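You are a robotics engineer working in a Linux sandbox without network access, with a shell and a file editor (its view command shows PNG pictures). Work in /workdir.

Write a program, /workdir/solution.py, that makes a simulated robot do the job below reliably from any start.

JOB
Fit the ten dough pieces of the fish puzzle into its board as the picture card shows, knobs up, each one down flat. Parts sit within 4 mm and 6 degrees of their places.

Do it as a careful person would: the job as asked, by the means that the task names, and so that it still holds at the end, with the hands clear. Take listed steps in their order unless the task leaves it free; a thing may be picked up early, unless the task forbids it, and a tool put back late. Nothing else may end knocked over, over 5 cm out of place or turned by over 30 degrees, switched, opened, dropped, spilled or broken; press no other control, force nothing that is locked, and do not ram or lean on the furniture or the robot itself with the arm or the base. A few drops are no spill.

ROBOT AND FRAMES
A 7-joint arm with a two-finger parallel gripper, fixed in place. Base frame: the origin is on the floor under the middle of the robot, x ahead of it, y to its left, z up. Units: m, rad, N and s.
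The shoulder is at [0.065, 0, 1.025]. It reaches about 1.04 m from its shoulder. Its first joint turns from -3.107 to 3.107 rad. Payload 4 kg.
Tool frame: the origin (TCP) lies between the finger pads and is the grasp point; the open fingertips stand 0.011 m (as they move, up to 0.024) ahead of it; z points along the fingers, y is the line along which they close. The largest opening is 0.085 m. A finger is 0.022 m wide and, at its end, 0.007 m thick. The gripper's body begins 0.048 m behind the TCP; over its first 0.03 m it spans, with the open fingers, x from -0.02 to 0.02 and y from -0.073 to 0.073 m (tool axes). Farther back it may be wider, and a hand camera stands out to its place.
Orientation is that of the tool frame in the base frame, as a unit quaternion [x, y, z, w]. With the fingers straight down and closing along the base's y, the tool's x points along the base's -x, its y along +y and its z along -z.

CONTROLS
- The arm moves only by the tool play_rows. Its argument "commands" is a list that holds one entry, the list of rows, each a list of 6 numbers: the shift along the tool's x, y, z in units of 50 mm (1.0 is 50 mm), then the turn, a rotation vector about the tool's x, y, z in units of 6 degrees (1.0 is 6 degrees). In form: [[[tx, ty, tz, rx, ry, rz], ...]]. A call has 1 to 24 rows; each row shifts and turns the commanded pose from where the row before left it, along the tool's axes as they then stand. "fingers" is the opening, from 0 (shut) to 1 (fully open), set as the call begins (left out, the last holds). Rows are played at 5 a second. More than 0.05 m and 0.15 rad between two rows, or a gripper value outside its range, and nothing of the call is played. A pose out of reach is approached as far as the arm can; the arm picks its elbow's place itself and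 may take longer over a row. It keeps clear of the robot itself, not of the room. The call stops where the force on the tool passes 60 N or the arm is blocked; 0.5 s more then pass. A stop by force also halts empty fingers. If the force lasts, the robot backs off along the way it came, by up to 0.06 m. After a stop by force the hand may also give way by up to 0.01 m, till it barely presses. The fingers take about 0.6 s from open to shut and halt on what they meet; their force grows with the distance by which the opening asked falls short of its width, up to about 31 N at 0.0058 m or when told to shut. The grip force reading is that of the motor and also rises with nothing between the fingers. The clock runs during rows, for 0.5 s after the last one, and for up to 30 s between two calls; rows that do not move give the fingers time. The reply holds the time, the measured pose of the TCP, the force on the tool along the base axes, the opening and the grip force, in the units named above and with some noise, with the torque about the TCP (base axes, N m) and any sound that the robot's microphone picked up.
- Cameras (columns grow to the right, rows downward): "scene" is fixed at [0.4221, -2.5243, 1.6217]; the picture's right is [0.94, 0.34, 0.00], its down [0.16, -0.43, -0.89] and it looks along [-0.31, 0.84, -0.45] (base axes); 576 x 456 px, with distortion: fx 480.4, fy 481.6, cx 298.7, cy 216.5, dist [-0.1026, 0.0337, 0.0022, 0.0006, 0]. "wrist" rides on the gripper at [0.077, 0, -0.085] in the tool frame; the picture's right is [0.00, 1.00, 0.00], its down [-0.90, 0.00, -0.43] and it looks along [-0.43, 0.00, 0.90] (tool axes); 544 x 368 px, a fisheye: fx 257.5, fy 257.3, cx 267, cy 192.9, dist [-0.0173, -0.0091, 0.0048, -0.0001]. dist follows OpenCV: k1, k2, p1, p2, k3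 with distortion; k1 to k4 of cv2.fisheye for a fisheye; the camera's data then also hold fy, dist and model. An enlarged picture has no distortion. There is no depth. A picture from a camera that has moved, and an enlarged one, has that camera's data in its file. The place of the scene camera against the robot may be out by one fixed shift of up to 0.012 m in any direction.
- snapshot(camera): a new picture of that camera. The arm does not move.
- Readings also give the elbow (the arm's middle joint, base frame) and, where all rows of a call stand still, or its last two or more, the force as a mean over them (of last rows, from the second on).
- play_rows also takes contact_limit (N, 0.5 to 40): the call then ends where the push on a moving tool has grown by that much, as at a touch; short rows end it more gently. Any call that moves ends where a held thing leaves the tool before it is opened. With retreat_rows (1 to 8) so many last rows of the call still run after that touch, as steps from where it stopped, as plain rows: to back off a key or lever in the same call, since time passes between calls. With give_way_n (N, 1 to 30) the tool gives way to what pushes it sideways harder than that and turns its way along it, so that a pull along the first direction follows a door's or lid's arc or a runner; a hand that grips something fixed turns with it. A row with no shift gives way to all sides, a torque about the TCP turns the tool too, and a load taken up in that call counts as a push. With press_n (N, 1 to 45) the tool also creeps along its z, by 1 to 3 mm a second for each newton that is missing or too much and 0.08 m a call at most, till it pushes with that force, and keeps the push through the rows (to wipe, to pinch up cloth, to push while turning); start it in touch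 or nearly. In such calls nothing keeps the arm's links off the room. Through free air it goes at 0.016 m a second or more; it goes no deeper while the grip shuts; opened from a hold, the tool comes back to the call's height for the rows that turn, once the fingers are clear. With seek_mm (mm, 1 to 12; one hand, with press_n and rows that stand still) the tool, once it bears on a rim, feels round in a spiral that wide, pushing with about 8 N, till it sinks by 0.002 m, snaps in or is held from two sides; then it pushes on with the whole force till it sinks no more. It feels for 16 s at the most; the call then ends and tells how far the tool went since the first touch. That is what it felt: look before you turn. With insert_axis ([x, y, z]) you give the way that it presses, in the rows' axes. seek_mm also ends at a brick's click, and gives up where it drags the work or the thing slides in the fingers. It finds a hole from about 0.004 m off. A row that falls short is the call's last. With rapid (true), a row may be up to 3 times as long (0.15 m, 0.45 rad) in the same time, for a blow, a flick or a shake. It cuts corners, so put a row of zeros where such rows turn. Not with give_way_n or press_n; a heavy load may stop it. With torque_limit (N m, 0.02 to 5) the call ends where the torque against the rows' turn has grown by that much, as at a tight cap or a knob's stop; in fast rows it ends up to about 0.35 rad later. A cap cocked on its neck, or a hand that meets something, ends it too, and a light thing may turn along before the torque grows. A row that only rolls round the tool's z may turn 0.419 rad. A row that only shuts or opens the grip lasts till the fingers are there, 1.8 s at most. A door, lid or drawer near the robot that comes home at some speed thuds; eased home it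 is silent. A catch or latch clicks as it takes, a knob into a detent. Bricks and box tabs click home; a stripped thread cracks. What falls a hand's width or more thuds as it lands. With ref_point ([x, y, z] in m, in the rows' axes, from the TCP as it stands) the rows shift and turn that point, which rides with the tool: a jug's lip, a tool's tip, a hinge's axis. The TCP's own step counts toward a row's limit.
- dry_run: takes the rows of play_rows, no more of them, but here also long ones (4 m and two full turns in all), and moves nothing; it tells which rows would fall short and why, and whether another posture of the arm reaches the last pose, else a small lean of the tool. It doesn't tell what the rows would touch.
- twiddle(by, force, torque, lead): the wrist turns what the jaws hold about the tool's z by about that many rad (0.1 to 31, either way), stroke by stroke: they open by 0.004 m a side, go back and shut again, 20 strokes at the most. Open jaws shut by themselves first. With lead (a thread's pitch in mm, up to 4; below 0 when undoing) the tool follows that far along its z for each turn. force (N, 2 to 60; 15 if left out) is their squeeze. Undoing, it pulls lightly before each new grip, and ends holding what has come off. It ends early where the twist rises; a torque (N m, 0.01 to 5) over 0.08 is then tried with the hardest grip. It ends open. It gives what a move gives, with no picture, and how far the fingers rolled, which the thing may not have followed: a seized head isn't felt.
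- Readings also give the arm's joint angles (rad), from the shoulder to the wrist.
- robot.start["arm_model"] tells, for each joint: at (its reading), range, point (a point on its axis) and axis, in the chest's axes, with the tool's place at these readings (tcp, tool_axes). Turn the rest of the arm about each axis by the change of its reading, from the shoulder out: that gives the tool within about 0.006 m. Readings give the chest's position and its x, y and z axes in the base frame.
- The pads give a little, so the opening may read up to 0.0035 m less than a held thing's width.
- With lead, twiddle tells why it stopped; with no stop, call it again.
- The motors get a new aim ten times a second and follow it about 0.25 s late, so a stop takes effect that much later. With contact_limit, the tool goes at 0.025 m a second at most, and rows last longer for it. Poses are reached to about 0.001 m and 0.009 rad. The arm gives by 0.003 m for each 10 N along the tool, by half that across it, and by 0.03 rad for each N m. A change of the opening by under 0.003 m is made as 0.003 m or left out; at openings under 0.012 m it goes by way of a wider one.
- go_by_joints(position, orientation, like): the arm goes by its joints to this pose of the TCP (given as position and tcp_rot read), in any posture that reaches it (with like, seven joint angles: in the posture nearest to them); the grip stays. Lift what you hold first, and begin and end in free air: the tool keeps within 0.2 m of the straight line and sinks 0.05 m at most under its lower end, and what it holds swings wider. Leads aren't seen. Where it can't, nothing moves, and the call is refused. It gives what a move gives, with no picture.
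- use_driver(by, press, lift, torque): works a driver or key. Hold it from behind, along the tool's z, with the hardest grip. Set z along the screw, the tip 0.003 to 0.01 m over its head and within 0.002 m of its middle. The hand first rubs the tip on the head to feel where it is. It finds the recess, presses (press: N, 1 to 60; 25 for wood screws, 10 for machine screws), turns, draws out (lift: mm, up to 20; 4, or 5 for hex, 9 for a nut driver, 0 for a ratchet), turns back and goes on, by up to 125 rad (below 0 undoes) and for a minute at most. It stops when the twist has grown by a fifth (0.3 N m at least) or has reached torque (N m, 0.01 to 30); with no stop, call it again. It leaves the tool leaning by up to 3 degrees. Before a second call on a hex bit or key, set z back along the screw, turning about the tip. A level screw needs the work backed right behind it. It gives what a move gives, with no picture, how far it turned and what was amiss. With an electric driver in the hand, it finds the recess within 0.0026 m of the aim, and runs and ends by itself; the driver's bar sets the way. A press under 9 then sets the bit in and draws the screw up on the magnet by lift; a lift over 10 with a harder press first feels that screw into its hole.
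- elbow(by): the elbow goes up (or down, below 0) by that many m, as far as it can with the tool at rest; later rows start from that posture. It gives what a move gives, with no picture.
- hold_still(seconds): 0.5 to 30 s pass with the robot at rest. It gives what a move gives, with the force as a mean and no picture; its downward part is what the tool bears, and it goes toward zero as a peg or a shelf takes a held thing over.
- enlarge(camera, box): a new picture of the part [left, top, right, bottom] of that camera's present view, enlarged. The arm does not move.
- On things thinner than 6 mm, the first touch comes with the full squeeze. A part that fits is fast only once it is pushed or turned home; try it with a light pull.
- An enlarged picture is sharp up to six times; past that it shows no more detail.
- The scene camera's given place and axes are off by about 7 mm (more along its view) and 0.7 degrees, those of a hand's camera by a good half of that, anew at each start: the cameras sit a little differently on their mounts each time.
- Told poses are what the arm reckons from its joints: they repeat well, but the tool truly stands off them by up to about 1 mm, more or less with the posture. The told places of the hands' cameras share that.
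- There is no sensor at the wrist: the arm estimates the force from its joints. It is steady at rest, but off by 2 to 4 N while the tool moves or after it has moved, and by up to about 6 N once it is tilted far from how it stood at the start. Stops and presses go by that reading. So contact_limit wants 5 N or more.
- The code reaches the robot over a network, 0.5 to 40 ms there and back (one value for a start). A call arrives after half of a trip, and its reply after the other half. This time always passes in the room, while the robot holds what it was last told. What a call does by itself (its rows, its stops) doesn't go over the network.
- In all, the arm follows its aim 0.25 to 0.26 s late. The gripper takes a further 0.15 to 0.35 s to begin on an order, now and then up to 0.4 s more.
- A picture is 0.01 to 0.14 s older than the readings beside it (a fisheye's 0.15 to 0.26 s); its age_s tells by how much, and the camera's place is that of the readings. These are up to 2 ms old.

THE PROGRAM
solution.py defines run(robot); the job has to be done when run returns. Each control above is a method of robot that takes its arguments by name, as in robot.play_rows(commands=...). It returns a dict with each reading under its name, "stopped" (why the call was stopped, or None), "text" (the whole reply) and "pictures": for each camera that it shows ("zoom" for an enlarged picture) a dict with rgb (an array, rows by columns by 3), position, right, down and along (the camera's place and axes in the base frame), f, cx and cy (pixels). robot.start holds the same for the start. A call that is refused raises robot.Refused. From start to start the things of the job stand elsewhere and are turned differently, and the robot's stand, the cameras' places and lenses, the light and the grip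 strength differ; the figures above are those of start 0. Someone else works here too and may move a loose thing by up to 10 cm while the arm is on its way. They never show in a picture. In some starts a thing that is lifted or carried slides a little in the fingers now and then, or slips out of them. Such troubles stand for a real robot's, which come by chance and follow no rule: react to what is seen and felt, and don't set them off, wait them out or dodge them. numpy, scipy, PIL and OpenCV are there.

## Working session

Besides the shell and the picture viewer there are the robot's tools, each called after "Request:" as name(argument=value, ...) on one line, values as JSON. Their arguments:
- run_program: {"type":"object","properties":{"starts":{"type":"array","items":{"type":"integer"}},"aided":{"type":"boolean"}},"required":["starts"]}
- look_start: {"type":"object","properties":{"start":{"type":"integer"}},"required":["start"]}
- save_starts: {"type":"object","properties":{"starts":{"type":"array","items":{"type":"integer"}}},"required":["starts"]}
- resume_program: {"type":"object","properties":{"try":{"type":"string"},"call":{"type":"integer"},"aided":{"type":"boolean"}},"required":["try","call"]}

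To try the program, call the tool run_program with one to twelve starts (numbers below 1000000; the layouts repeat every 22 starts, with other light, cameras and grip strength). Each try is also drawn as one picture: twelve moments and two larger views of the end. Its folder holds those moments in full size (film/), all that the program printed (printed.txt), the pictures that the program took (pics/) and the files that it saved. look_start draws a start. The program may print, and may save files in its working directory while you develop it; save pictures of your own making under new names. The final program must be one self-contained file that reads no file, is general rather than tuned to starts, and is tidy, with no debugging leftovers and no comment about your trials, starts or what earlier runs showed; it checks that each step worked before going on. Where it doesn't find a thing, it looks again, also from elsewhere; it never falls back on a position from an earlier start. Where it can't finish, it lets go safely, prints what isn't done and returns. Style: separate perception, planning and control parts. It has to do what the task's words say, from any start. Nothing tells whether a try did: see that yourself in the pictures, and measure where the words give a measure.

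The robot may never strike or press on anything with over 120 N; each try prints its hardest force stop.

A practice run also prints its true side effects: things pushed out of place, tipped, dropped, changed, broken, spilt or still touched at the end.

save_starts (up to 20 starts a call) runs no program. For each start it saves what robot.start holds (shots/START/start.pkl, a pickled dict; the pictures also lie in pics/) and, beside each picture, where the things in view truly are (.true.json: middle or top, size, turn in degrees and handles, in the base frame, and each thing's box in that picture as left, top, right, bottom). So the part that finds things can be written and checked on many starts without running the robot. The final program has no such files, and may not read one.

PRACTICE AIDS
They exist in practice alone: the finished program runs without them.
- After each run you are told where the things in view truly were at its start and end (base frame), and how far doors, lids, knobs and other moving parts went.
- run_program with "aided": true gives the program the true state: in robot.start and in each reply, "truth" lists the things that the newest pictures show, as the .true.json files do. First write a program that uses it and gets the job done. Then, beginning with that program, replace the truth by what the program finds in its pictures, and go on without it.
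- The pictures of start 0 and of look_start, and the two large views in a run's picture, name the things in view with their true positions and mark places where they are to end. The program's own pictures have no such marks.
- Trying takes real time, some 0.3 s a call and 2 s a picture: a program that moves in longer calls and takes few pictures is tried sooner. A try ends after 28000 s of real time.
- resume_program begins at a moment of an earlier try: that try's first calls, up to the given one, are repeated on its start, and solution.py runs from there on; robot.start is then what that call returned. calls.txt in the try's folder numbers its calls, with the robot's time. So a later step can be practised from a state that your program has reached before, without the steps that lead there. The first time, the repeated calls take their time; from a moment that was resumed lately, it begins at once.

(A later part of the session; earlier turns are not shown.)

```bash
cd /workdir; cat src/a_model.py src/b1_view.py
```

```text
"""Fit the ten knobbed dough pieces of the fish puzzle into its board.

The file has four parts: the model of the puzzle and the hand, perception
(wrist camera only), planning, and control.  Units are m, rad and N.
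"""
from collections import namedtuple
from contextlib import suppress
from heapq import heappop, heappush
from itertools import product

import cv2
import numpy as np
from scipy.ndimage import gaussian_filter1d
from scipy.optimize import least_squares
from scipy.spatial.transform import Rotation

# ======================================================================
# Model
# ======================================================================

MM = 0.001
DEG = np.pi / 180
UP = np.array([0.0, 0.0, 1.0])

# Corners of the cutting pattern in the board's frame (mm, head toward -x).
NODES = dict(
    nose=(-126, -2), h1=(-108, 28), h2=(-72, 50), m1=(-62, 0), h3=(-72, -48), h4=(-108, -27),
    t1=(-22, 60), c1=(-14, 8), b1=(-22, -58), t2=(36, 50), c2=(26, -4), b2=(36, -46),
    t3=(74, 22), b3=(74, -20), c3=(74, 2), tm=(112, -2), tt=(126, 58), tb=(120, -64),
    f1=(2, 94), f2=(48, 80), g1=(2, -90), g2=(26, -88))
FISH = "h4 h3 b1 g1 g2 b2 b3 tb tm tt t3 t2 f2 f1 t1 h2 h1 nose"
# The picture on the card: name, colour and corners of each piece.
PATTERN = (
    ("head", "yellow", "nose h4 h3 m1 h2 h1"),
    ("upper front", "red", "m1 c1 t1 h2"),
    ("lower front", "blue", "h3 b1 c1 m1"),
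    ("upper middle", "orange", "c1 c2 t2 t1"),
    ("lower middle", "pink", "b1 b2 c2 c1"),
    ("rear", "green", "b2 b3 t3 t2 c2"),
    ("upper tail", "purple", "c3 tm tt t3"),
    ("lower tail", "orange", "b3 tb tm c3"),
    ("top fin", "blue", "t1 t2 f2 f1"),
    ("belly fin", "red", "b1 g1 g2 b2"))

TABLE_HEIGHT = 0.73          # nominal; measured during the camera calibration
BOARD_HALF = (0.150, 0.115)
BOARD_TOP = 16.7 * MM
RECESS_FLOOR = 7.8 * MM
PIECE_TOP = 12.5 * MM
KNOB_MIDDLE = 28 * MM
KNOB_TOP = 34 * MM
KNOB_RADIUS = 7 * MM
GRIP_SQUASH = 0.14           # by this share the dough gets narrower between the fingers
CARD_HALF_WIDTH, CARD_HEIGHT, CARD_LEAN = 0.17, 0.26, 26 * DEG

FINGERTIP = 24 * MM          # ahead of the TCP when nearly shut
FINGER_HALF_WIDTH = 11 * MM
# Spheres (x, y, z, radius) in the tool frame that enclose the hand and the wrist.
HAND = np.array([
    (0, 0.045, -0.06, 0.026), (0, -0.045, -0.06, 0.026), (0, 0, -0.10, 0.047),
    (0, 0, -0.16, 0.047), (0, 0, -0.22, 0.047), (0, 0, -0.31, 0.065), (0.08, 0, -0.10, 0.03),
    (0.045, 0.02, -0.16, 0.035), (0.045, -0.02, -0.16, 0.035), (-0.035, 0, -0.12, 0.03)])


class Setback(Exception):
    """A step did not work; the job recovers and tries again."""


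class Refusal(Setback):
    """The robot would not make a move."""


class Shortfall(Setback):
    """The arm stopped short of its aim."""


def wrap(angle):
    return (angle + np.pi) % (2 * np.pi) - np.pi


def unit(vectors):
    return vectors / (np.linalg.norm(vectors, axis=-1, keepdims=True) + 1e-12)


def frame(position=(0, 0, 0), axes=np.eye(3)):
    """A pose as a 4 x 4 matrix."""
    pose = np.eye(4)
    pose[:3, :3], pose[:3, 3] = axes, position
    return pose


def turn(vector):
    return Rotation.from_rotvec(vector).as_matrix()


def flat(x, y, z, yaw):
    """The pose of a thing that lies level."""
    return frame((x, y, z), turn(yaw * UP))


def carry_points(pose, points):
    return points @ pose[:3, :3].T + pose[:3, 3]


def nudged(pose, step):
    """The pose shifted by step[:3] and turned about its own origin by step[3:6], in base axes."""
    return frame(pose[:3, 3] + step[:3], turn(step[3:6]) @ pose[:3, :3])


def difference(pose, other):
    """The step that takes `other` to `pose`."""
    return np.r_[pose[:3, 3] - other[:3, 3],
                 Rotation.from_matrix(pose[:3, :3] @ other[:3, :3].T).as_rotvec()]


def yaw_of(pose):
    return np.arctan2(pose[1, 0] - pose[0, 1], pose[0, 0] + pose[1, 1])


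def lean_of(pose):
    return np.arccos(np.clip(pose[2, 2], -1, 1))


def tipped(pose):
    """Whether a piece leans too far to be taken by its knob."""
    return lean_of(pose) > 40 * DEG


def knob_of(pose):
    return carry_points(pose, KNOB_MIDDLE * UP)


def tool_pose(readings):
    return frame(readings["position"], Rotation.from_quat(readings["tcp_rot"]).as_matrix())


def hand_axes(tool):
    """Level axes that go with a tool pose: away from the camera, along the closing line, and up."""
    closing = unit(tool[:3, 1] * (1, 1, 0))
    return np.c_[np.cross(closing, UP), closing, UP]


def squash(direction, share):
    """The change of shape of a piece that is made narrower along one of its directions."""
    direction = unit(np.r_[direction, 0])
    return -share * np.outer(direction, direction)


def at_height(outline, z):
    return np.c_[outline, np.broadcast_to(z, len(outline))]


def carry_outline(pose, outline):
    return outline @ pose[:2, :2].T + pose[:2, 3]


def depth_in(outline, points):
    """How far points lie inside a polygon; negative outside."""
    polygon = np.float32(outline / MM)
    return np.array([cv2.pointPolygonTest(polygon, (x / MM, y / MM), True) for x, y in points]) * MM


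def edge_normals(outline):
    along = unit(np.roll(outline, -1, 0) - outline)
    return np.c_[along[:, 1], -along[:, 0]]


def grown(outline, by):
    """A counter-clockwise polygon with all its edges moved outward."""
    after = edge_normals(outline)
    before = np.roll(after, 1, 0)
    return outline + by * (before + after) / (1 + (before * after).sum(1, keepdims=True))


def hull(*outlines):
    corners = np.float32(np.concatenate(outlines) / MM)
    return cv2.approxPolyDP(cv2.convexHull(corners), 0.05, True)[:, 0] * MM


def centroid(outline):
    following = np.roll(outline, -1, 0)
    cross = outline[:, 0] * following[:, 1] - outline[:, 1] * following[:, 0]
    return ((outline + following) * cross[:, None]).sum(0) / (3 * cross.sum())


def pattern_outline(corners):
    return np.array([NODES[name] for name in corners.split()]) * MM


def rectangle(half):
    return np.array([(-1, -1), (1, -1), (1, 1), (-1, 1)]) * np.array(half)


def rim_samples(outline, margin, spacing):
    """Points along the straight parts of a polygon, and the outward normal at each."""
    points, normals = [], []
    for start, end, normal in zip(outline, np.roll(outline, -1, 0), edge_normals(outline)):
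        length = np.linalg.norm(end - start)
        share = np.linspace(margin, length - margin, int((length - 2 * margin) / spacing) + 1) / length
        points.append(start + share[:, None] * (end - start))
        normals.append(np.tile(normal, (len(share), 1)))
    return np.concatenate(points), np.concatenate(normals)


class Rim(namedtuple("Rim", "upper lower normals")):
    """Points along a solid's upper and lower edge, and the outward normal at each."""

    def silhouette(self, eye):
        """The points that the eye sees farthest out, with their normals and tangents."""
        slope = ((eye - self.upper) * self.normals).sum(1) / (eye[2] - self.upper[:, 2])
        drop = self.lower - self.upper
        side_seen = (drop * self.normals).sum(1) > slope * drop[:, 2]
        return np.where(side_seen[:, None], self.lower, self.upper), self.normals, np.cross(UP, self.normals)


class Ball(namedtuple("Ball", "centre radius")):
    """The head of a knob."""

    def silhouette(self, eye):
        """Like a rim's, without the part where the stem shows."""
        sight = unit(eye - self.centre)
        first = unit(np.cross(sight, (1, 0, 0)))
        angles = np.arange(0, 360, 9)[:, None] * DEG
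        normals = np.cos(angles) * first + np.sin(angles) * np.cross(sight, first)
        normals = normals[normals[:, 2] > -0.06]
        return self.centre + self.radius * normals, normals, np.cross(sight, normals)


def rim_of(outline, upper, lower, margin, spacing, side=1):
    """The rim along an outline; `upper` and `lower` are (offset, height) in mm; side -1 is a hole."""
    points, normals = rim_samples(outline, margin * MM, spacing * MM)
    edges = [at_height(points + offset * MM * normals, z * MM) for offset, z in (upper, lower)]
    return Rim(*edges, side * at_height(normals, 0))


class Piece:
    """One piece.  Its origin lies on its underside, below the knob."""

    def __init__(self, name, colour, corners):
        self.name, self.colour = f"{colour} {name}", colour
        outline = grown(pattern_outline(corners), -0.7 * MM)
        middle = centroid(outline)
        self.outline = outline - middle
        self.place = flat(*middle, RECESS_FLOOR, 0)
        self.radius = np.linalg.norm(self.outline, axis=1).max()
        self.corners = np.r_[at_height(self.outline, 0), at_height(self.outline, PIECE_TOP)]
        self.rim = rim_of(self.outline, (-0.05, 12.0), (-0.05, 1.3), 3.5, 1.2)

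    def lies_flat(self, pose, height):
        """Whether all corners are down at a height, and none rests on the board or on another piece."""
        corners = carry_points(pose, at_height(self.outline, 0))[:, 2] - height
        return abs(corners).max() < 4.5 * MM

    def offset(self, pose):
        """How far a pose in the board's frame is from the piece's place: distance and angle."""
        step = difference(pose, self.place)
        return np.linalg.norm(step[:2]), abs(step[5])


PIECES = [Piece(*entry) for entry in PATTERN]
KNOB = Ball((KNOB_MIDDLE + 1.4 * MM) * UP, KNOB_RADIUS)
RECESS = grown(pattern_outline(FISH), 0.7 * MM)
BOARD_RIM = Rim(*map(np.concatenate, zip(
    rim_of(RECESS, (0, 16.2), (-0.7, 7.9), 4, 2, side=-1),
    rim_of(rectangle(BOARD_HALF), (-0.15, 16.7), (0, 0), 20, 4))))


# ======================================================================
# Perception
# ======================================================================

# Each surface's place in the chroma plane, once the table is balanced to TABLE_RGB.
TABLE_RGB = np.array([160.0, 180.0, 140.0])
CHROMA = dict(
    table=(0.003, 0.056), white=(0.025, 0.033), wood=(0.12, 0.091), yellow=(0.21, 0.24),
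    orange=(0.32, 0.175), red=(0.40, -0.012), pink=(0.21, -0.022), green=(-0.13, 0.24),
    blue=(-0.27, -0.11), purple=(0.035, -0.13))
LABEL = {name: number for number, name in enumerate(CHROMA)}


def classify(rgb):
    """The label of the surface whose colour is nearest, whatever the brightness."""
    rgb = rgb + np.float32(7)
    red, green, blue = np.moveaxis(rgb / rgb.sum(-1, keepdims=True), -1, 0)
    x, y = (red - (green + blue) / 2) * 0.8165, (green - blue) * 0.7071
    return np.argmin([(x - cx) ** 2 + (y - cy) ** 2 for cx, cy in CHROMA.values()], 0)


def table_balance(rgb):
    """Channel gains that give the pale green table top its reference colour."""
    pixels = cv2.blur(rgb, (5, 5)).reshape(-1, 3)[::3].astype(float)
    pixels = pixels[pixels.sum(1) > 200]
    red, green, blue = (pixels / pixels.sum(1, keepdims=True)).T
    greenness = green - (red + blue) / 2
    pale = (abs(red - blue) < 0.16) & (greenness < 0.12)
    typical = np.percentile(greenness[pale], 94)
    return TABLE_RGB / np.median(pixels[pale & (abs(greenness - typical) < 0.012)], 0)


def camera_pose(picture):
    """Where the robot reckons its camera to be."""
    left, _, right = np.linalg.svd(np.c_[picture["right"], picture["down"], picture["along"]])
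    return frame(picture["position"], left @ right)


def project(lens, pose, points):
    """Pixels of base-frame points, for a fisheye or an enlarged picture."""
    x, y, z = np.moveaxis((points - pose[:3, 3]) @ pose[:3, :3], -1, 0)
    if lens.get("model") == "fisheye":
        radius = np.hypot(x, y) + 1e-12
        angle = np.minimum(np.arctan2(radius, z), 1.5)
        scale = angle * np.polyval([*lens["dist"][::-1], 1], angle ** 2) / radius
    else:
        scale = 1 / np.maximum(z, 1e-6)
    return np.stack([lens["cx"] + lens["f"] * scale * x,
                     lens["cy"] + lens.get("fy", lens["f"]) * scale * y], -1)


def prism(pose, outline, bottom, top):
    """The bounding planes, in the base frame, of a convex outline drawn up between two heights."""
    normals = edge_normals(outline)
    planes = np.r_[np.c_[normals, np.zeros(len(normals)), -(normals * outline).sum(1)],
                   [(0, 0, 1, -top), (0, 0, -1, bottom)]]
    return planes @ np.linalg.inv(pose)


def piece_solids(piece, pose):
    """What a piece hides; not the upper edge of a neighbour that lies level with it."""
    return [prism(pose, grown(piece.outline, 0.5 * MM), 0, PIECE_TOP - MM), knob_solid(pose)]


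def knob_solid(pose):
    return prism(pose, rectangle((KNOB_RADIUS, KNOB_RADIUS)), PIECE_TOP, KNOB_TOP)


def finger_solids(tool, opening):
    """What the fingers hide: each one's tip, its backing and its links, as outlines in (y, z)."""
    y = opening / 2 - 0.7 * MM
    tip = FINGERTIP + 0.3 * MM - 2 * opening ** 2
    parts = (
        (11.5 * MM, [(y, tip - 0.040), (y + 0.0085, tip - 0.040), (y + 0.0085, tip), (y, tip)]),
        (8 * MM, [(y + 0.003, tip - 0.06), (y + 0.0205, tip - 0.06), (y + 0.016, tip - 0.0135),
                  (y + 0.012, tip - 0.0085), (y + 0.003, tip - 0.0085)]),
        (14 * MM, [(y + 0.003, -0.09), (0.075, -0.09), (0.068, -0.05), (y + 0.022, tip - 0.040),
                   (y + 0.003, tip - 0.037)]))
    solids = [prism(tool, rectangle((0.03, 0.06)), -0.12, -0.065)]
    for side in (1, -1):
        axes = frame(axes=np.array([(0, 0, side), (side, 0, 0), (0, 1, 0)]))
        solids += [prism(tool @ axes, np.array(outline), -half, half) for half, outline in parts]
    return solids


class View:
    """A colour-balanced picture with the corrected pose of its camera."""

    def __init__(self, picture, gains, mount, tool, opening):
        self.lens = picture
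        self.rgb = picture["rgb"] * gains.astype(np.float32)
        self.told = camera_pose(picture)
        self.pose = self.told @ mount
        self.eye = self.pose[:3, 3]
        self.tool = tool
        self.fingers = finger_solids(tool, opening)

    def pixels(self, points):
        return project(self.lens, self.pose, points)

    def inside(self, pixels):
        height, width = self.rgb.shape[:2]
        u, v = np.moveaxis(pixels, -1, 0)
        within = (u > 1) & (v > 1) & (u < width - 2) & (v < height - 2)
        if self.lens.get("model") == "fisheye":
            within &= np.hypot(u - self.lens["cx"], v - self.lens["cy"]) < 0.98 * self.lens["f"]
        return within

    def sample(self, pixels):
        return cv2.remap(self.rgb, pixels.astype(np.float32), None, cv2.INTER_LINEAR,
                         borderMode=cv2.BORDER_REPLICATE)

    def hidden(self, points, solids=()):
        """Which points lie behind the fingers or one of the convex solids."""
        behind = np.zeros(len(points), bool)
        for planes in [*self.fingers, *solids]:
            depth = points @ planes[:, :3].T + planes[:, 3]
            rate = (self.eye - points) @ planes[:, :3].T
            crossing = -depth / np.where(abs(rate) < 1e-12, 1e-12, rate)
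            enter = np.where(rate < 0, crossing, 0).max(1)
            leave = np.where(rate >= 0, crossing, 1).min(1)
            behind |= np.maximum(enter, 0) < np.minimum(leave, 1)
        return behind

    def sunken(self, points, board):
        """Which points lie behind the board."""
        inverse = np.linalg.inv(board)
        local, eye = carry_points(inverse, points), carry_points(inverse, self.eye)
        share = (BOARD_TOP + 0.5 * MM - local[:, 2]) / (eye[2] - local[:, 2])
        exits = (local + share[:, None] * (eye - local))[:, :2]
        return (share > 0.01) & (abs(exits) < BOARD_HALF).all(1) & (depth_in(RECESS, exits) < 0.3 * MM)


def find_edges(view, centres, outward, colour, reach, grain):
    """Where a colour ends along lines in a picture.

    The lines run through `centres` along `outward`, `reach` pixels either way; `grain` is
    the pixels to a millimetre.  Returns the offsets along the lines and which of them are good.
    """
    step = max(0.5, 0.12 * grain)
    side = int(max(2.5, 0.9 * grain) / step)
    half = int(reach / step) + 2 * side
    offsets = np.arange(-half, half + 1) * step
    lines = centres[:, None] + offsets[:, None] * outward[:, None]
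    along = 0.5 * grain * outward[:, None, ::-1] * (1, -1)
    rgb = sum(view.sample(lines + shift * along) for shift in (-1, 0, 1)) / 3
    own = classify(rgb) == LABEL[colour]

    # The rough place is where most of the colour lies inside and least outside.
    score = np.cumsum(np.where(own, 1.0, -1.0), 1) - 0.2 * abs(offsets) / step
    rough = score[:, 2 * side:-2 * side].argmax(1) + 2 * side
    rows = np.arange(len(rough))[:, None]
    strip = rough[:, None] + np.arange(-2 * side, 2 * side + 1)
    rgb, own = rgb[rows, strip], own[rows, strip]
    good = (own[:, :2 * side].mean(1) > 0.6) & (own[:, 2 * side + 1:].mean(1) < 0.4)
    good &= view.inside(lines[rows, strip]).all(1)

    # The exact place is the steepest fall of a signal that ignores shade on the outer surface.
    inner, outer = rgb[:, :side].mean(1), rgb[:, -side:].mean(1)
    backdrop = unit(outer) * np.clip(np.linalg.norm(outer, axis=1, keepdims=True) / 60, 0, 1)
    signal = (rgb * unit(inner - (inner * backdrop).sum(1, keepdims=True) * backdrop)[:, None]).sum(2)
    fall = -gaussian_filter1d(signal, max(0.8 / step, side / 4), axis=1, order=1, mode="nearest")
    peak = fall[:, side:-side].argmax(1) + side
    before, top, after = fall[rows, peak[:, None] + (-1, 0, 1)].T
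    good &= (top >= before) & (top >= after) & (top * side > 2)
    between = np.clip(0.5 * (before - after) / np.minimum(before - 2 * top + after, -1e-9), -1, 1)
    return offsets[rough] + (peak - 2 * side + between) * step, good


# Something to seek in pictures: a rim or ball, its colour, and a test for the points that a view can't see.
Feature = namedtuple("Feature", "solid colour obscured")


class Trace:
    """The edges that one view shows near a feature's silhouette."""

    def __init__(self, view, feature, pose, reach):
        solid, colour, obscured = feature
        local, normals, tangents = solid.silhouette(carry_points(np.linalg.inv(pose), view.eye))
        points = carry_points(pose, local)
        pixels = view.pixels(points)
        out = normals @ np.linalg.inv(pose[:3, :3])
        along = unit(view.pixels(carry_points(pose, local + MM * tangents)) - pixels)
        outward = along[:, ::-1] * (1, -1)
        grain = ((view.pixels(points + MM * unit(out)) - pixels) * outward).sum(1)
        outward, grain = outward * np.sign(grain)[:, None], abs(grain)
        margin = (2.2 * grain[:, None] + 4) * outward
        seen = view.inside(pixels - margin) & view.inside(pixels + margin) & (grain > 0.05)
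        seen &= ~obscured(view, points + 0.8 * MM * out)
        used, offsets, typical = np.flatnonzero(seen), np.zeros(0), 1.0
        if len(used):
            typical = np.median(grain[used])
            offsets, good = find_edges(view, pixels[used], outward[used], colour, reach / MM * typical, typical)
            used, offsets = used[good], offsets[good]
        self.view, self.expected = view, seen.sum()
        self.local, self.outward, self.grain = local[used], outward[used], grain[used]
        self.edges = pixels[used] + offsets[:, None] * self.outward
        # Errors along one edge go together, so a single sample counts for little.
        self.noise = np.full(len(used), max(0.5, 0.8 / typical) * MM)
        self.tolerance = np.full(len(used), max(0.25 * MM, 0.35 / typical * MM, 0.12 * reach))

    def misses(self, pose):
        moved = self.view.pixels(carry_points(pose, self.local))
        return ((moved - self.edges) * self.outward).sum(1) / self.grain * MM

    def agreeing(self, pose):
        return int((abs(self.misses(pose)) < np.maximum(1.8 * self.tolerance, 0.65 * MM)).sum())


# support: the share of the first feature's outline in view that lies on an edge;
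# length: how many of its samples do; extra: how many samples of the other features do.
Fit = namedtuple("Fit", "pose params covariance support length extra")


def fit_outline(views, features, build, spread, reaches):
    """Fits the silhouettes of a thing's features to the edges of their colours.

    `build` turns parameters into the thing's pose, `spread` is how far each parameter may be
    from zero, and `reaches` are the shrinking distances (mm) within which edges are sought.
    """
    spread = np.array(spread, float) + 1e-7
    params = np.zeros(len(spread))
    for reach in reaches:
        traces = [Trace(view, feature, build(params), reach * MM) for feature in features for view in views]
        outlines, others = traces[:len(views)], traces[len(views):]
        if sum(len(trace.edges) for trace in outlines) < 8:
            return Fit(build(0 * params), 0 * params, np.diag(spread ** 2), 0.0, 0, 0)
        noise = np.concatenate([trace.noise for trace in traces])
        tolerance = np.concatenate([trace.tolerance for trace in traces])

        def misses(trial):
            pose = build(trial)
            return np.concatenate([trace.misses(pose) for trace in traces])

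        miss = misses(params)
        slopes = np.array([misses(params + 1e-5 * axis) - miss for axis in np.eye(len(params))]).T / 1e-5
        for slack in (4, 2, 1.4, 1, 1):
            weights = 1 / (1 + (miss / (slack * tolerance)) ** 2) ** 2 / noise ** 2
            information = (slopes.T * weights) @ slopes + np.diag(spread ** -2)
            params = params - np.linalg.solve(information, slopes.T @ (weights * miss) + params / spread ** 2)
            miss = misses(params)
    pose = build(params)
    length, extra = (sum(trace.agreeing(pose) for trace in group) for group in (outlines, others))
    support = length / sum(trace.expected for trace in outlines)
    return Fit(pose, params, np.linalg.inv(information), support, length, extra)


def solve_mount(views, fits):
    """The correction of the camera's mount and the board's pose that make several fits agree.

    Also returns how well they do, in units of the expected error.
    """
    arm_error = np.diag([0.3 * MM] * 3 + [0.001] * 3) ** 2
    weights = [np.linalg.cholesky(np.linalg.inv(fit.covariance + arm_error)).T for fit in fits]
    seen = [np.linalg.inv(view.pose) @ fit.pose for view, fit in zip(views, fits)]

    def errors(x):
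        mount, board = nudged(np.eye(4), x[:6]), flat(*x[6:])
        misfits = [weight @ difference(view.told @ mount @ pose, board)
                   for view, pose, weight in zip(views, seen, weights)]
        return np.r_[np.concatenate(misfits), x[:3] / (4 * MM), x[3:6] / 0.007, (x[8] - TABLE_HEIGHT) / (2 * MM)]

    first = fits[0].pose
    solution = least_squares(errors, np.r_[np.zeros(6), first[:3, 3], yaw_of(first)], x_scale=MM)
    return nudged(np.eye(4), solution.x[:6]), flat(*solution.x[6:]), np.sqrt(np.mean(solution.fun ** 2))


class Camera:
    """Takes the wrist pictures.  It holds the colour balance and the correction of the mount."""

    def __init__(self, robot, opening):
        self.robot, self.opening = robot, opening
        self.first = robot.start["pictures"]["wrist"]
        self.in_tool = np.linalg.inv(tool_pose(robot.start)) @ camera_pose(self.first)
        self.gains = table_balance(self.first["rgb"])
        self.mount = np.eye(4)

    def view(self, picture):
        tool = camera_pose(picture) @ np.linalg.inv(self.in_tool)
        return View(picture, self.gains, self.mount, tool, self.opening())

    def wide(self, rebalance=False):
        picture = self.robot.snapshot(camera="wrist")["pictures"]["wrist"]
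        if rebalance:
            self.gains = table_balance(picture["rgb"])
        return self.view(picture)

    def close(self, tool, point, radius):
        """An enlarged view of a level disc."""
        angles = np.linspace(0, 2 * np.pi, 16)
        circle = point + radius * np.c_[np.cos(angles), np.sin(angles), np.zeros(16)]
        pixels = project(self.first, tool @ self.in_tool @ self.mount, circle)
        size = np.array(self.first["rgb"].shape[1::-1])
        low = np.clip(pixels.min(0), 0, size - 24)
        high = np.clip(pixels.max(0), low + 24, size)
        reply = self.robot.enlarge(camera="wrist", box=[int(side) for side in (*low, *high)])
        return self.view(reply["pictures"]["zoom"])
```

```bash
cd /workdir; cat src/b2_chart.py src/b3_scene.py
```

```text
class Chart:
    """The colour labels of one or more views, laid out on a square of a level plane; -1 is unseen."""

    def __init__(self, views, centre, half, cell, solids=()):
        self.cell = cell
        steps = np.arange(-half, half + cell / 2, cell)
        x, y = np.meshgrid(centre[0] + steps, centre[1] + steps)
        self.points = np.stack([x, y, np.full_like(x, centre[2])], -1)
        self.labels = np.full(x.shape, -1)
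        for view in views:
            pixels = view.pixels(self.points)
            fresh = view.inside(pixels) & (self.labels < 0)
            fresh[fresh] = ~view.hidden(self.points[fresh], solids)
            self.labels[fresh] = classify(cv2.GaussianBlur(view.sample(pixels), (0, 0), 0.7))[fresh]

    def patches(self, colour, least_area, bridge):
        """The points of each connected patch of a colour, largest first.

        Gaps of up to `bridge` cells are closed; if that is negative, such necks are cut.
        """
        mask = cv2.morphologyEx(np.uint8(self.labels == LABEL[colour]),
                                cv2.MORPH_CLOSE if bridge > 0 else cv2.MORPH_OPEN, np.ones((abs(bridge),) * 2))
        _, numbers, stats, _ = cv2.connectedComponentsWithStats(mask, connectivity=4)
        areas = stats[1:, cv2.CC_STAT_AREA] * self.cell ** 2
        return [self.points[numbers == k + 1] for k in np.argsort(-areas) if areas[k] > least_area]

    def match(self, stencil, yaw):
        """The score (-1 to 1) and the pose of the place where a stencil fits best.

        The stencil lists, for each colour, polygons painted one over the other with
        1 (is that colour), -1 (is not) or 0 (may be either).
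        """
        rotation = turn(yaw * UP)[:2, :2]
        total, weight = 0, 0
        for colour, polygons in stencil.items():
            polygons = [(outline @ rotation.T / self.cell, sign) for outline, sign in polygons]
            half = int(max(abs(outline).max() for outline, _ in polygons)) + 1
            kernel = np.zeros((2 * half + 1,) * 2, np.float32)
            for outline, sign in polygons:
                cv2.fillPoly(kernel, [np.int32(np.round((outline + half) * 16))], sign, shift=4)
            evidence = np.float32(2 * (self.labels == LABEL[colour]) - 1 + (self.labels < 0))
            total = total + cv2.filter2D(evidence, -1, kernel, borderType=cv2.BORDER_CONSTANT)
            weight += abs(kernel).sum()
        best = np.unravel_index(total.argmax(), total.shape)
        return Match(total[best] / weight, flat(*self.points[best], yaw))


Match = namedtuple("Match", "score pose")
Table = namedtuple("Table", "pose half")


def best_of(matches):
    return max(matches, key=lambda match: match.score, default=Match(-1.0, None))


def strip(left, right, near, far):
    return np.array([(left, near), (right, near), (right, far), (left, far)])


BOARD_STENCIL = dict(
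    wood=[(rectangle(BOARD_HALF), 1), (RECESS, -1)],
    table=[(grown(rectangle(BOARD_HALF), 0.02), 1), (grown(rectangle(BOARD_HALF), 0.004), 0)])
CARD_STENCIL = dict(
    white=[(strip(-0.168, 0.168, 0.001, 0.010), 1)],
    wood=[(strip(-0.145, 0.145, 0.022, 0.032), 1)],
    table=[(strip(-0.19, 0.19, -0.012, 0.012), 1), (strip(-0.174, 0.174, -0.003, 0.02), 0)])


def find_table(views, centre, shoulder):
    """The part of the table top that is in view, with its y axis pointing away from the robot."""
    patches = Chart(views, centre, 0.8, 5 * MM).patches("table", 0.02, bridge=-5)
    if not patches:
        return None
    middle, size, angle = cv2.minAreaRect(np.float32(np.concatenate(patches)[:, :2]))
    away = np.arctan2(*(middle - shoulder[:2])[::-1])
    quarters = round(wrap(away - np.pi / 2 - angle * DEG) / (np.pi / 2))
    half = np.roll(size, quarters) / 2
    return Table(flat(*middle, centre[2], angle * DEG + quarters * np.pi / 2), half)


def find_card(view, table):
    """The middle of the card's lower edge, where it stands on the table."""
    chart = Chart([view], table.pose[:3, 3], 0.5, 4 * MM)
    match = best_of(chart.match(CARD_STENCIL, yaw_of(table.pose) + yaw) for yaw in np.arange(-30, 31, 2) * DEG)
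    return match.pose if match.score > 0.5 else None


def card_solid(card):
    leaning = card @ frame(axes=turn([-CARD_LEAN, 0, 0]))
    return prism(leaning, rectangle((CARD_HALF_WIDTH, 4 * MM)), 0, CARD_HEIGHT / np.cos(CARD_LEAN))


def match_board(view, centre, half, yaws, solids):
    chart = Chart([view], centre + BOARD_TOP * UP, half, 5 * MM, solids)
    match = best_of(chart.match(BOARD_STENCIL, yaw) for yaw in yaws)
    return Match(match.score, nudged(match.pose, np.r_[-BOARD_TOP * UP, 0, 0, 0]))


def match_piece(view, outline, colour, around, solids):
    """The best fitting turns of a piece that lies level near a point, best first."""
    top = around + PIECE_TOP * UP
    chart = Chart([view], top, 0.07, 2 * MM, solids)
    parallax = (view.eye - top)[:2] / (view.eye - top)[2]
    matches = []
    for yaw in np.arange(0, 360, 5) * DEG:
        toward_eye = parallax @ turn(yaw * UP)[:2, :2]
        body = hull(outline, outline + PIECE_TOP * toward_eye)
        knob = rectangle((KNOB_RADIUS, KNOB_RADIUS))
        knob = hull(knob, knob - (KNOB_MIDDLE - PIECE_TOP) * toward_eye)
        stencil = [(grown(body, 7 * MM), -1), (grown(body, -chart.cell / 2), 1), (knob, 0)]
        score, pose = chart.match({colour: stencil}, yaw)
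        matches.append(Match(score, flat(*pose[:2, 3], around[2], yaw)))
    peaks = [match for before, match, after in zip(matches[-1:] + matches, matches, matches[1:] + matches)
             if before.score <= match.score >= after.score]
    return sorted(peaks, key=lambda match: -match.score)


def match_solid(eyes, patches, corners):
    """Poses, in any attitude, in which a convex solid covers the patch that each eye sees on a level plane.

    A match's score is the mean miss of its silhouettes in mm, negated.
    """
    angles = np.arange(0, 360, 15) * DEG
    directions = np.c_[np.cos(angles), np.sin(angles)]
    extents = np.array([(patch[:, :2] @ directions.T).max(0) for patch in patches])
    level, middle = patches[0][0, 2], corners.mean(0)

    def misses(points):
        shadows = [eye + (points - eye) * (eye[2] - level) / (eye[2] - points[..., 2:]) for eye in eyes]
        return (np.stack([(shadow[..., :2] @ directions.T).max(-2) for shadow in shadows], -2) - extents) / MM

    sights = unit(np.array([patch.mean(0) for patch in patches]) - eyes)
    across = np.eye(3) - sights[:, :, None] * sights[:, None]
    centre = np.linalg.lstsq(across.sum(0), np.einsum("nij,nj->i", across, eyes), rcond=None)[0]
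    attitudes = Rotation.random(6000, 0).as_matrix()
    rough = misses(centre + (corners - middle) @ attitudes.transpose(0, 2, 1))
    rough -= rough @ directions @ directions.T * 2 / len(angles)    # whatever a shift would mend

    def refined(attitude):
        def pose_at(x):
            return nudged(frame(centre, attitude), x) @ frame(-middle)

        def errors(x):
            miss = misses(carry_points(pose_at(x), corners)).ravel() - 1    # the corners are rounded
            return np.where(miss > 0, 0.6 * miss, miss)                     # and a part may be hidden

        solution = least_squares(errors, np.zeros(6), loss="soft_l1", x_scale=np.repeat([MM, 0.03], 3), max_nfev=25)
        return Match(-abs(solution.fun).mean(), pose_at(solution.x))

    # A flat solid looks much alike when it is turned in its own plane, or turned over.
    matches = [refined(attitude) for attitude in attitudes[np.argsort(abs(rough).mean((1, 2)))[:25]]]
    best = best_of(matches).pose[:3, :3]
    return matches + [refined(best @ turn([over, 0, 0]) @ turn(angle * UP))
                      for over in (0, np.pi) for angle in angles[::2]]


# A piece as fitted to a picture: its pose, how it is squashed, and the fit itself.
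Sighting = namedtuple("Sighting", "pose shape fit")
# The piece in the fingers: its pose in the tool frame and its shape there.
Hold = namedtuple("Hold", "piece pose shape")


def spread_of(shift, rise, lean, yaw, squashing=0.0):
    """Allowances for a piece's fit, from millimetres, degrees and a share of its width."""
    return np.r_[np.array([shift, shift, rise]) * MM, np.array([lean, lean, yaw]) * DEG, squashing]


class Scene:
    """What is known of the table and the things on it."""

    def __init__(self):
        self.height = TABLE_HEIGHT
        self.table = self.card = self.board = self.hold = None
        self.loose = {}     # poses in the base frame
        self.seated = {}    # poses in the board's frame
        self.strays = []    # colour and place of each patch that could not be told
        self.shapes = {piece: np.eye(4) for piece in PIECES}
        self.pinched = {piece: np.zeros(3) for piece in PIECES}   # the last grip's line, in the piece's frame

    def missing(self):
        return [piece for piece in PIECES if piece not in self.loose and piece not in self.seated
                and not (self.hold and self.hold.piece is piece)]

    def lacks(self, colour):
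        return any(piece.colour == colour for piece in self.missing())

    def lying(self):
        """The pose in the base frame of each piece that is known and not held."""
        return {**self.loose, **{piece: self.board @ pose for piece, pose in self.seated.items()}}

    def forget(self, piece):
        self.loose.pop(piece, None)
        self.seated.pop(piece, None)

    def forms(self, piece):
        """The shapes that a piece may have: as last seen, or dented by its last grip."""
        dents = (0, 0.08, 0.16) if self.pinched[piece].any() else (0,)
        return [self.shapes[piece] + squash(self.pinched[piece], dent) for dent in dents]

    def width(self, piece, direction):
        """The share of its width along a direction that a piece has kept."""
        return np.linalg.norm(self.shapes[piece][:3, :3] @ direction)

    def board_gap(self, point):
        """How far a point is from the board, seen from above."""
        local = carry_points(np.linalg.inv(self.board), point)[:2]
        return np.linalg.norm(np.maximum(abs(local) - BOARD_HALF, 0))

    def on_table(self, piece):
        return piece.lies_flat(self.loose[piece], self.height)

    def tallest(self):
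        """The height of the highest knob or corner of a piece that is not held, or of a seated one's knob."""
        tops = [carry_points(pose, np.r_[piece.corners, [KNOB_TOP * UP]])[:, 2].max()
                for piece, pose in self.loose.items()]
        return max(tops + [self.height + RECESS_FLOOR + KNOB_TOP])

    def blocked(self, piece):
        """Whether another piece, known or not, may lie on a piece's seat."""
        seat = carry_outline(self.board @ piece.place, piece.outline)
        discs = [(point, 40 * MM) for colour, point in self.strays if self.lacks(colour)]
        discs += [(pose[:3, 3], other.radius) for other, pose in self.loose.items()
                  if other is not piece and not self.on_table(other)]
        return any(depth_in(seat, [centre[:2]])[0] > -radius for centre, radius in discs)

    def solids(self, view, but=None):
        """All that may hide something in a view, apart from one piece."""
        bodies = {piece: pose @ self.shapes[piece] for piece, pose in self.lying().items()}
        if self.hold:
            bodies[self.hold.piece] = view.tool @ self.hold.pose @ self.hold.shape
        solids = [solid for piece, pose in bodies.items() if piece is not but
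                  for solid in piece_solids(piece, pose)]
        return solids + self.card_solids()

    def card_solids(self):
        return [] if self.card is None else [card_solid(self.card)]

    # ---- the board ----

    def fit_board(self, view, guess, shift, rise, reaches):
        """The board near a guess; `shift` and `rise` (mm) say how far off that may be."""
        level = flat(*guess[:2, 3], self.height, yaw_of(guess))
        spread = np.array([shift, shift, rise, 3 * rise, 3 * rise, 5 * shift]) * MM
        solids = self.solids(view)
        rim = Feature(BOARD_RIM, "wood", lambda _, points: view.hidden(points, solids))
        return fit_outline([view], [rim], lambda step: nudged(level, step), spread, reaches)

    def track_board(self, view):
        """Updates the board from a view; false if it isn't where it was."""
        fit = self.fit_board(view, self.board, 1.5, 0.7, (4, 2, 1))
        print("   board", np.round(difference(fit.pose, self.board) * K, 2), round(fit.support, 2), fit.length)  #D
        if fit.support < 0.5 or fit.length < 25:
            return False
        self.board = fit.pose
        return True

    def find_board(self, view):
        """Searches a wide view for the board."""
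        known, self.seated = self.seated, {}
        centre = np.r_[self.table.pose[:2, 3], self.height]
        match = match_board(view, centre, 0.5, np.arange(0, 360, 5) * DEG, self.solids(view))
        self.seated, before, self.board = known, self.board, match.pose
        fit = self.fit_board(view, match.pose, 12, 2, (16, 10, 5, 3, 2))
        print("   find board", round(match.score, 2), round(fit.support, 2), fit.length)  #D
        found = match.score > 0.25 and fit.support > 0.55 and fit.length > 120
        self.board = fit.pose if found else before
        return found

    # ---- the pieces ----

    def fit_piece(self, views, piece, pose, shape, spread, reaches, with_knob=False):
        """A piece near a pose.  It shifts and turns about its knob, along the hand's level axes."""
        axes, knob = hand_axes(views[0].tool), knob_of(pose)
        narrower = squash(self.pinched[piece], 1.0)
        solids = {view: self.solids(view, but=piece) for view in views}

        def rigid(params):
            return frame(knob + axes @ params[:3], turn(axes @ params[3:6])) @ frame(-knob) @ pose

        def obscured(view, points):
            return view.hidden(points, solids[view] + [knob_solid(pose)]) | view.sunken(points, self.board)

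        features = [Feature(piece.rim, piece.colour, obscured)]
        if with_knob:
            features.append(Feature(KNOB, "wood", lambda view, points: view.hidden(points, solids[view])))
        fit = fit_outline(views, features, lambda params: rigid(params) @ (shape + params[6] * narrower),
                          spread, reaches)
        return Sighting(rigid(fit.params), shape + fit.params[6] * narrower, fit)

    def patches(self, view, colour, centre, half, cell):
        """The patches of a colour on the table that no known piece explains."""
        chart = Chart([view], np.r_[centre[:2], self.height + PIECE_TOP], half, cell, self.card_solids())
        known = [prism(pose, grown(piece.outline, 4 * MM), -5 * MM, PIECE_TOP + 4 * MM)
                 for piece, pose in self.lying().items() if piece.colour == colour]
        painted_line = max(round(7 * MM / cell), 3)
        patches = [patch[~view.hidden(patch, known)] for patch in chart.patches(colour, 2e-4, bridge=painted_line)]
        to_table = np.linalg.inv(self.table.pose)
        return [patch for patch in patches if len(patch) * cell ** 2 > 2e-4
                and (abs(carry_points(to_table, patch.mean(0))[:2]) < self.table.half + 0.01).all()]

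    def patch_near(self, view, colour, point):
        return min(self.patches(view, colour, point, 0.11, MM),
                   key=lambda patch: np.linalg.norm(patch.mean(0) - point), default=None)

    def guesses(self, view, colour, point):
        """The likely pieces, level poses and shapes for a patch of colour whose top is at a point."""
        for piece in PIECES:
            if piece.colour == colour and piece not in self.seated:
                for shape in self.forms(piece):
                    outline = carry_outline(shape, piece.outline)
                    matches = match_piece(view, outline, colour, point - PIECE_TOP * UP, self.card_solids())
                    for match in matches[:4]:
                        if match.score > max(0.2, matches[0].score - 0.15):
                            yield piece, match.pose, shape

    def accept(self, sightings, views):
        """Records the best of some sightings if it shows most of an outline and has no close rival."""
        def quality(entry):
            piece, sighting = entry
            return sighting.fit.length / (len(views) * len(piece.rim.upper)), sighting.fit.support

        sightings = sorted(sightings, key=lambda entry: -sum(quality(entry)))
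        print("   accept", [(e[0].name, round(yaw_of(e[1].pose) / DEG), *np.round(quality(e), 2).tolist()) for e in sightings[:3]])  #D
        if not sightings:
            return None
        piece, sighting = sightings[0]
        covered, support = quality(sightings[0])
        rivals = [sum(quality((other, rival))) for other, rival in sightings
                  if other is not piece or abs(difference(rival.pose, sighting.pose)[5]) > 20 * DEG]
        if support < 0.75 or covered < (0.65 if len(views) == 1 else 0.3):
            return None
        if max(rivals, default=0) > covered + support - 0.15:
            return None
        self.record(piece, sighting)
        return piece

    def identify(self, view, colour, point):
        """Finds which piece lies flat on the table at a point, and how."""
        return self.accept([
            (piece, self.fit_piece([view], piece, pose, shape, spread_of(4, 0, 0, 8, 0.04), (5, 3, 1.5)))
            for piece, pose, shape in self.guesses(view, colour, point)], [view])

    def fit_leaning(self, views, piece, pose, shape):
        """A piece near a pose, at any height and lean."""
        rough = self.fit_piece(views, piece, pose, shape, spread_of(5, 8, 15, 10, 0.03), (10, 7, 5), with_knob=True)
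        return self.fit_piece(views, piece, rough.pose, rough.shape, spread_of(3, 5, 8, 5, 0.02), (5, 3, 2, 1.5),
                              with_knob=True)

    def triangulate(self, views, colour, point):
        """Finds which piece lies knob up at a point, at any height; the first view is from above."""
        eye = views[0].eye
        tops = [point + (eye - point) * rise / (eye - point)[2] for rise in np.array([0, 10, 20, 30]) * MM]
        return self.accept([(piece, self.fit_leaning(views, piece, pose, shape))
                            for top in tops for piece, pose, shape in self.guesses(views[0], colour, top)], views)

    def knob_misfit(self, views, piece, pose):
        """The share of a knob's axis at which the views show something other than wood."""
        points = carry_points(pose, np.arange(15, 33, 2)[:, None] * MM * UP)
        body = prism(pose, piece.outline, 0, PIECE_TOP)
        return np.mean([(classify(view.sample(view.pixels(points)[None])[0]) != LABEL["wood"])
                        & ~view.hidden(points, self.solids(view) + [body]) for view in views])

    def find_tumbled(self, views, colour, point):
        """Finds which piece is at a point, in whatever attitude."""
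        patches = [self.patch_near(view, colour, point) for view in views]
        eyes = np.array([view.eye for view, patch in zip(views, patches) if patch is not None])
        patches = [patch for patch in patches if patch is not None]
        if len(patches) < 2:
            return None
        options = [(match.score - 4 * self.knob_misfit(views, piece, match.pose), piece, match.pose, shape)
                   for piece in self.missing() if piece.colour == colour for shape in self.forms(piece)
                   for match in match_solid(eyes, patches, carry_points(shape, piece.corners))]
        score, piece, pose, shape = max(options, key=lambda option: option[0])
        print("   tumbled", piece.name, round(score, 2), np.round(pose[:3, 3], 3), np.round(pose[:3, 2], 2), round(lean_of(pose) / DEG))  #D
        if not tipped(pose):
            return self.accept([(piece, self.fit_leaning(views, piece, pose, shape))], views)
        if score < -3.5 or carry_points(pose, piece.corners)[:, 2].min() < self.height - 8 * MM:
            return None
        self.loose[piece] = pose
        return piece

    def record(self, piece, sighting):
        """Notes a piece as seated if it is down flat in its place, and else as loose."""
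        self.forget(piece)
        pose, self.shapes[piece] = sighting.pose, sighting.shape
        local = np.linalg.inv(self.board) @ pose
        distance, angle = piece.offset(local)
        if piece.lies_flat(local, RECESS_FLOOR) and distance < 3 * MM and angle < 4.5 * DEG:
            self.seated[piece] = flat(*local[:2, 3], RECESS_FLOOR, yaw_of(local))
        elif piece.lies_flat(pose, self.height):
            self.loose[piece] = flat(*pose[:2, 3], self.height, yaw_of(pose))
        else:
            self.loose[piece] = pose

    def track_loose(self, view, piece, shift):
        """Updates a loose piece that may be `shift` mm off; false if it isn't there."""
        spread, reaches = spread_of(shift, 0, 0, 1.5 * shift), (2.5 * shift, shift + 1, 2, 1)
        sighting = max((self.fit_piece([view], piece, self.loose[piece], shape, spread, reaches)
                        for shape in self.forms(piece)), key=lambda sighting: sighting.fit.support)
        print("   loose", show(sighting), np.round(np.diag(sighting.shape), 2))  #D
        if sighting.fit.support < 0.7 or sighting.fit.length < 25:
            return False
        self.loose[piece], self.shapes[piece] = sighting.pose, sighting.shape
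        return True

    def track_seated(self, view):
        """Updates the seated pieces that a view shows well."""
        for piece, pose in self.seated.items():
            sighting = self.fit_piece([view], piece, self.board @ pose, self.shapes[piece],
                                      spread_of(0.3, 0, 0, 0.4), (1.5, 1))
            if sighting.fit.support > 0.7 and sighting.fit.length > 25:
                print("   neighbour", piece.name, show(sighting))  #D
                self.seated[piece] = np.linalg.inv(self.board) @ sighting.pose

    def take_hold(self, view, piece):
        """Measures a piece that has just been pinched and still rests where it lay."""
        pose = self.loose[piece]
        shape = self.shapes[piece] + squash(self.pinched[piece], GRIP_SQUASH)
        sighting = self.fit_piece([view], piece, pose, shape, spread_of(1.5, 0.2, 0.3, 3, 0.05), (5, 3, 2, 1))
        print("   pinched", show(sighting))  #D
        if sighting.fit.support < 0.6 or sighting.fit.length < 20:
            return False
        self.forget(piece)
        self.hold = Hold(piece, np.linalg.inv(view.tool) @ sighting.pose, sighting.shape)
        return True

    def track_hold(self, view):
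        """Updates the held piece.  Returns how far its rim has moved in the fingers, or None if unseen."""
        piece, pose = self.hold.piece, view.tool @ self.hold.pose
        sighting = self.fit_piece([view], piece, pose, self.hold.shape, spread_of(0.3, 0, 0, 0.6, 0.015), (2, 1))
        print("   held", show(sighting))  #D
        shift = np.linalg.norm(sighting.fit.params[:2])
        if sighting.fit.support < 0.8 or shift > 0.5 * MM:
            sliding = np.r_[np.array([3, 0.4, 3]) * MM, np.array([3, 10, 4]) * DEG, 0.02]
            sighting = self.fit_piece([view], piece, pose, self.hold.shape, sliding, (10, 6, 3, 2, 1))
            print("   slid", show(sighting))  #D
        if sighting.fit.support < 0.6 or sighting.fit.length < 15:
            return None
        self.hold = Hold(piece, np.linalg.inv(view.tool) @ sighting.pose, sighting.shape)
        moved = carry_points(sighting.pose, piece.rim.upper) - carry_points(pose, piece.rim.upper)
        return np.linalg.norm(moved, axis=1).max()

    def confirm(self, view, piece, pose):
        """Measures a piece that should lie flat at a pose, from above; false if it doesn't."""
        self.forget(piece)
        for shape in self.forms(piece):
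            level = self.fit_piece([view], piece, pose, shape, spread_of(2, 0, 0, 3, 0.04), (6, 3))
            sighting = self.fit_piece([view], piece, level.pose, level.shape, spread_of(3, 4, 8, 2, 0.02), (4, 2, 1),
                                      with_knob=True)
            print("   confirm", piece.name, show(level), show(sighting))  #D
            fit = sighting.fit
            if fit.support > 0.65 and fit.length > 0.25 * len(piece.rim.upper) and fit.extra >= 8:
                if not piece.lies_flat(sighting.pose, pose[2, 3]):
                    return False
                sighting = self.fit_piece([view], piece, level.pose, level.shape, spread_of(1, 0, 0, 2, 0.02), (2, 1))
                self.record(piece, sighting)
                return True
        return False
```

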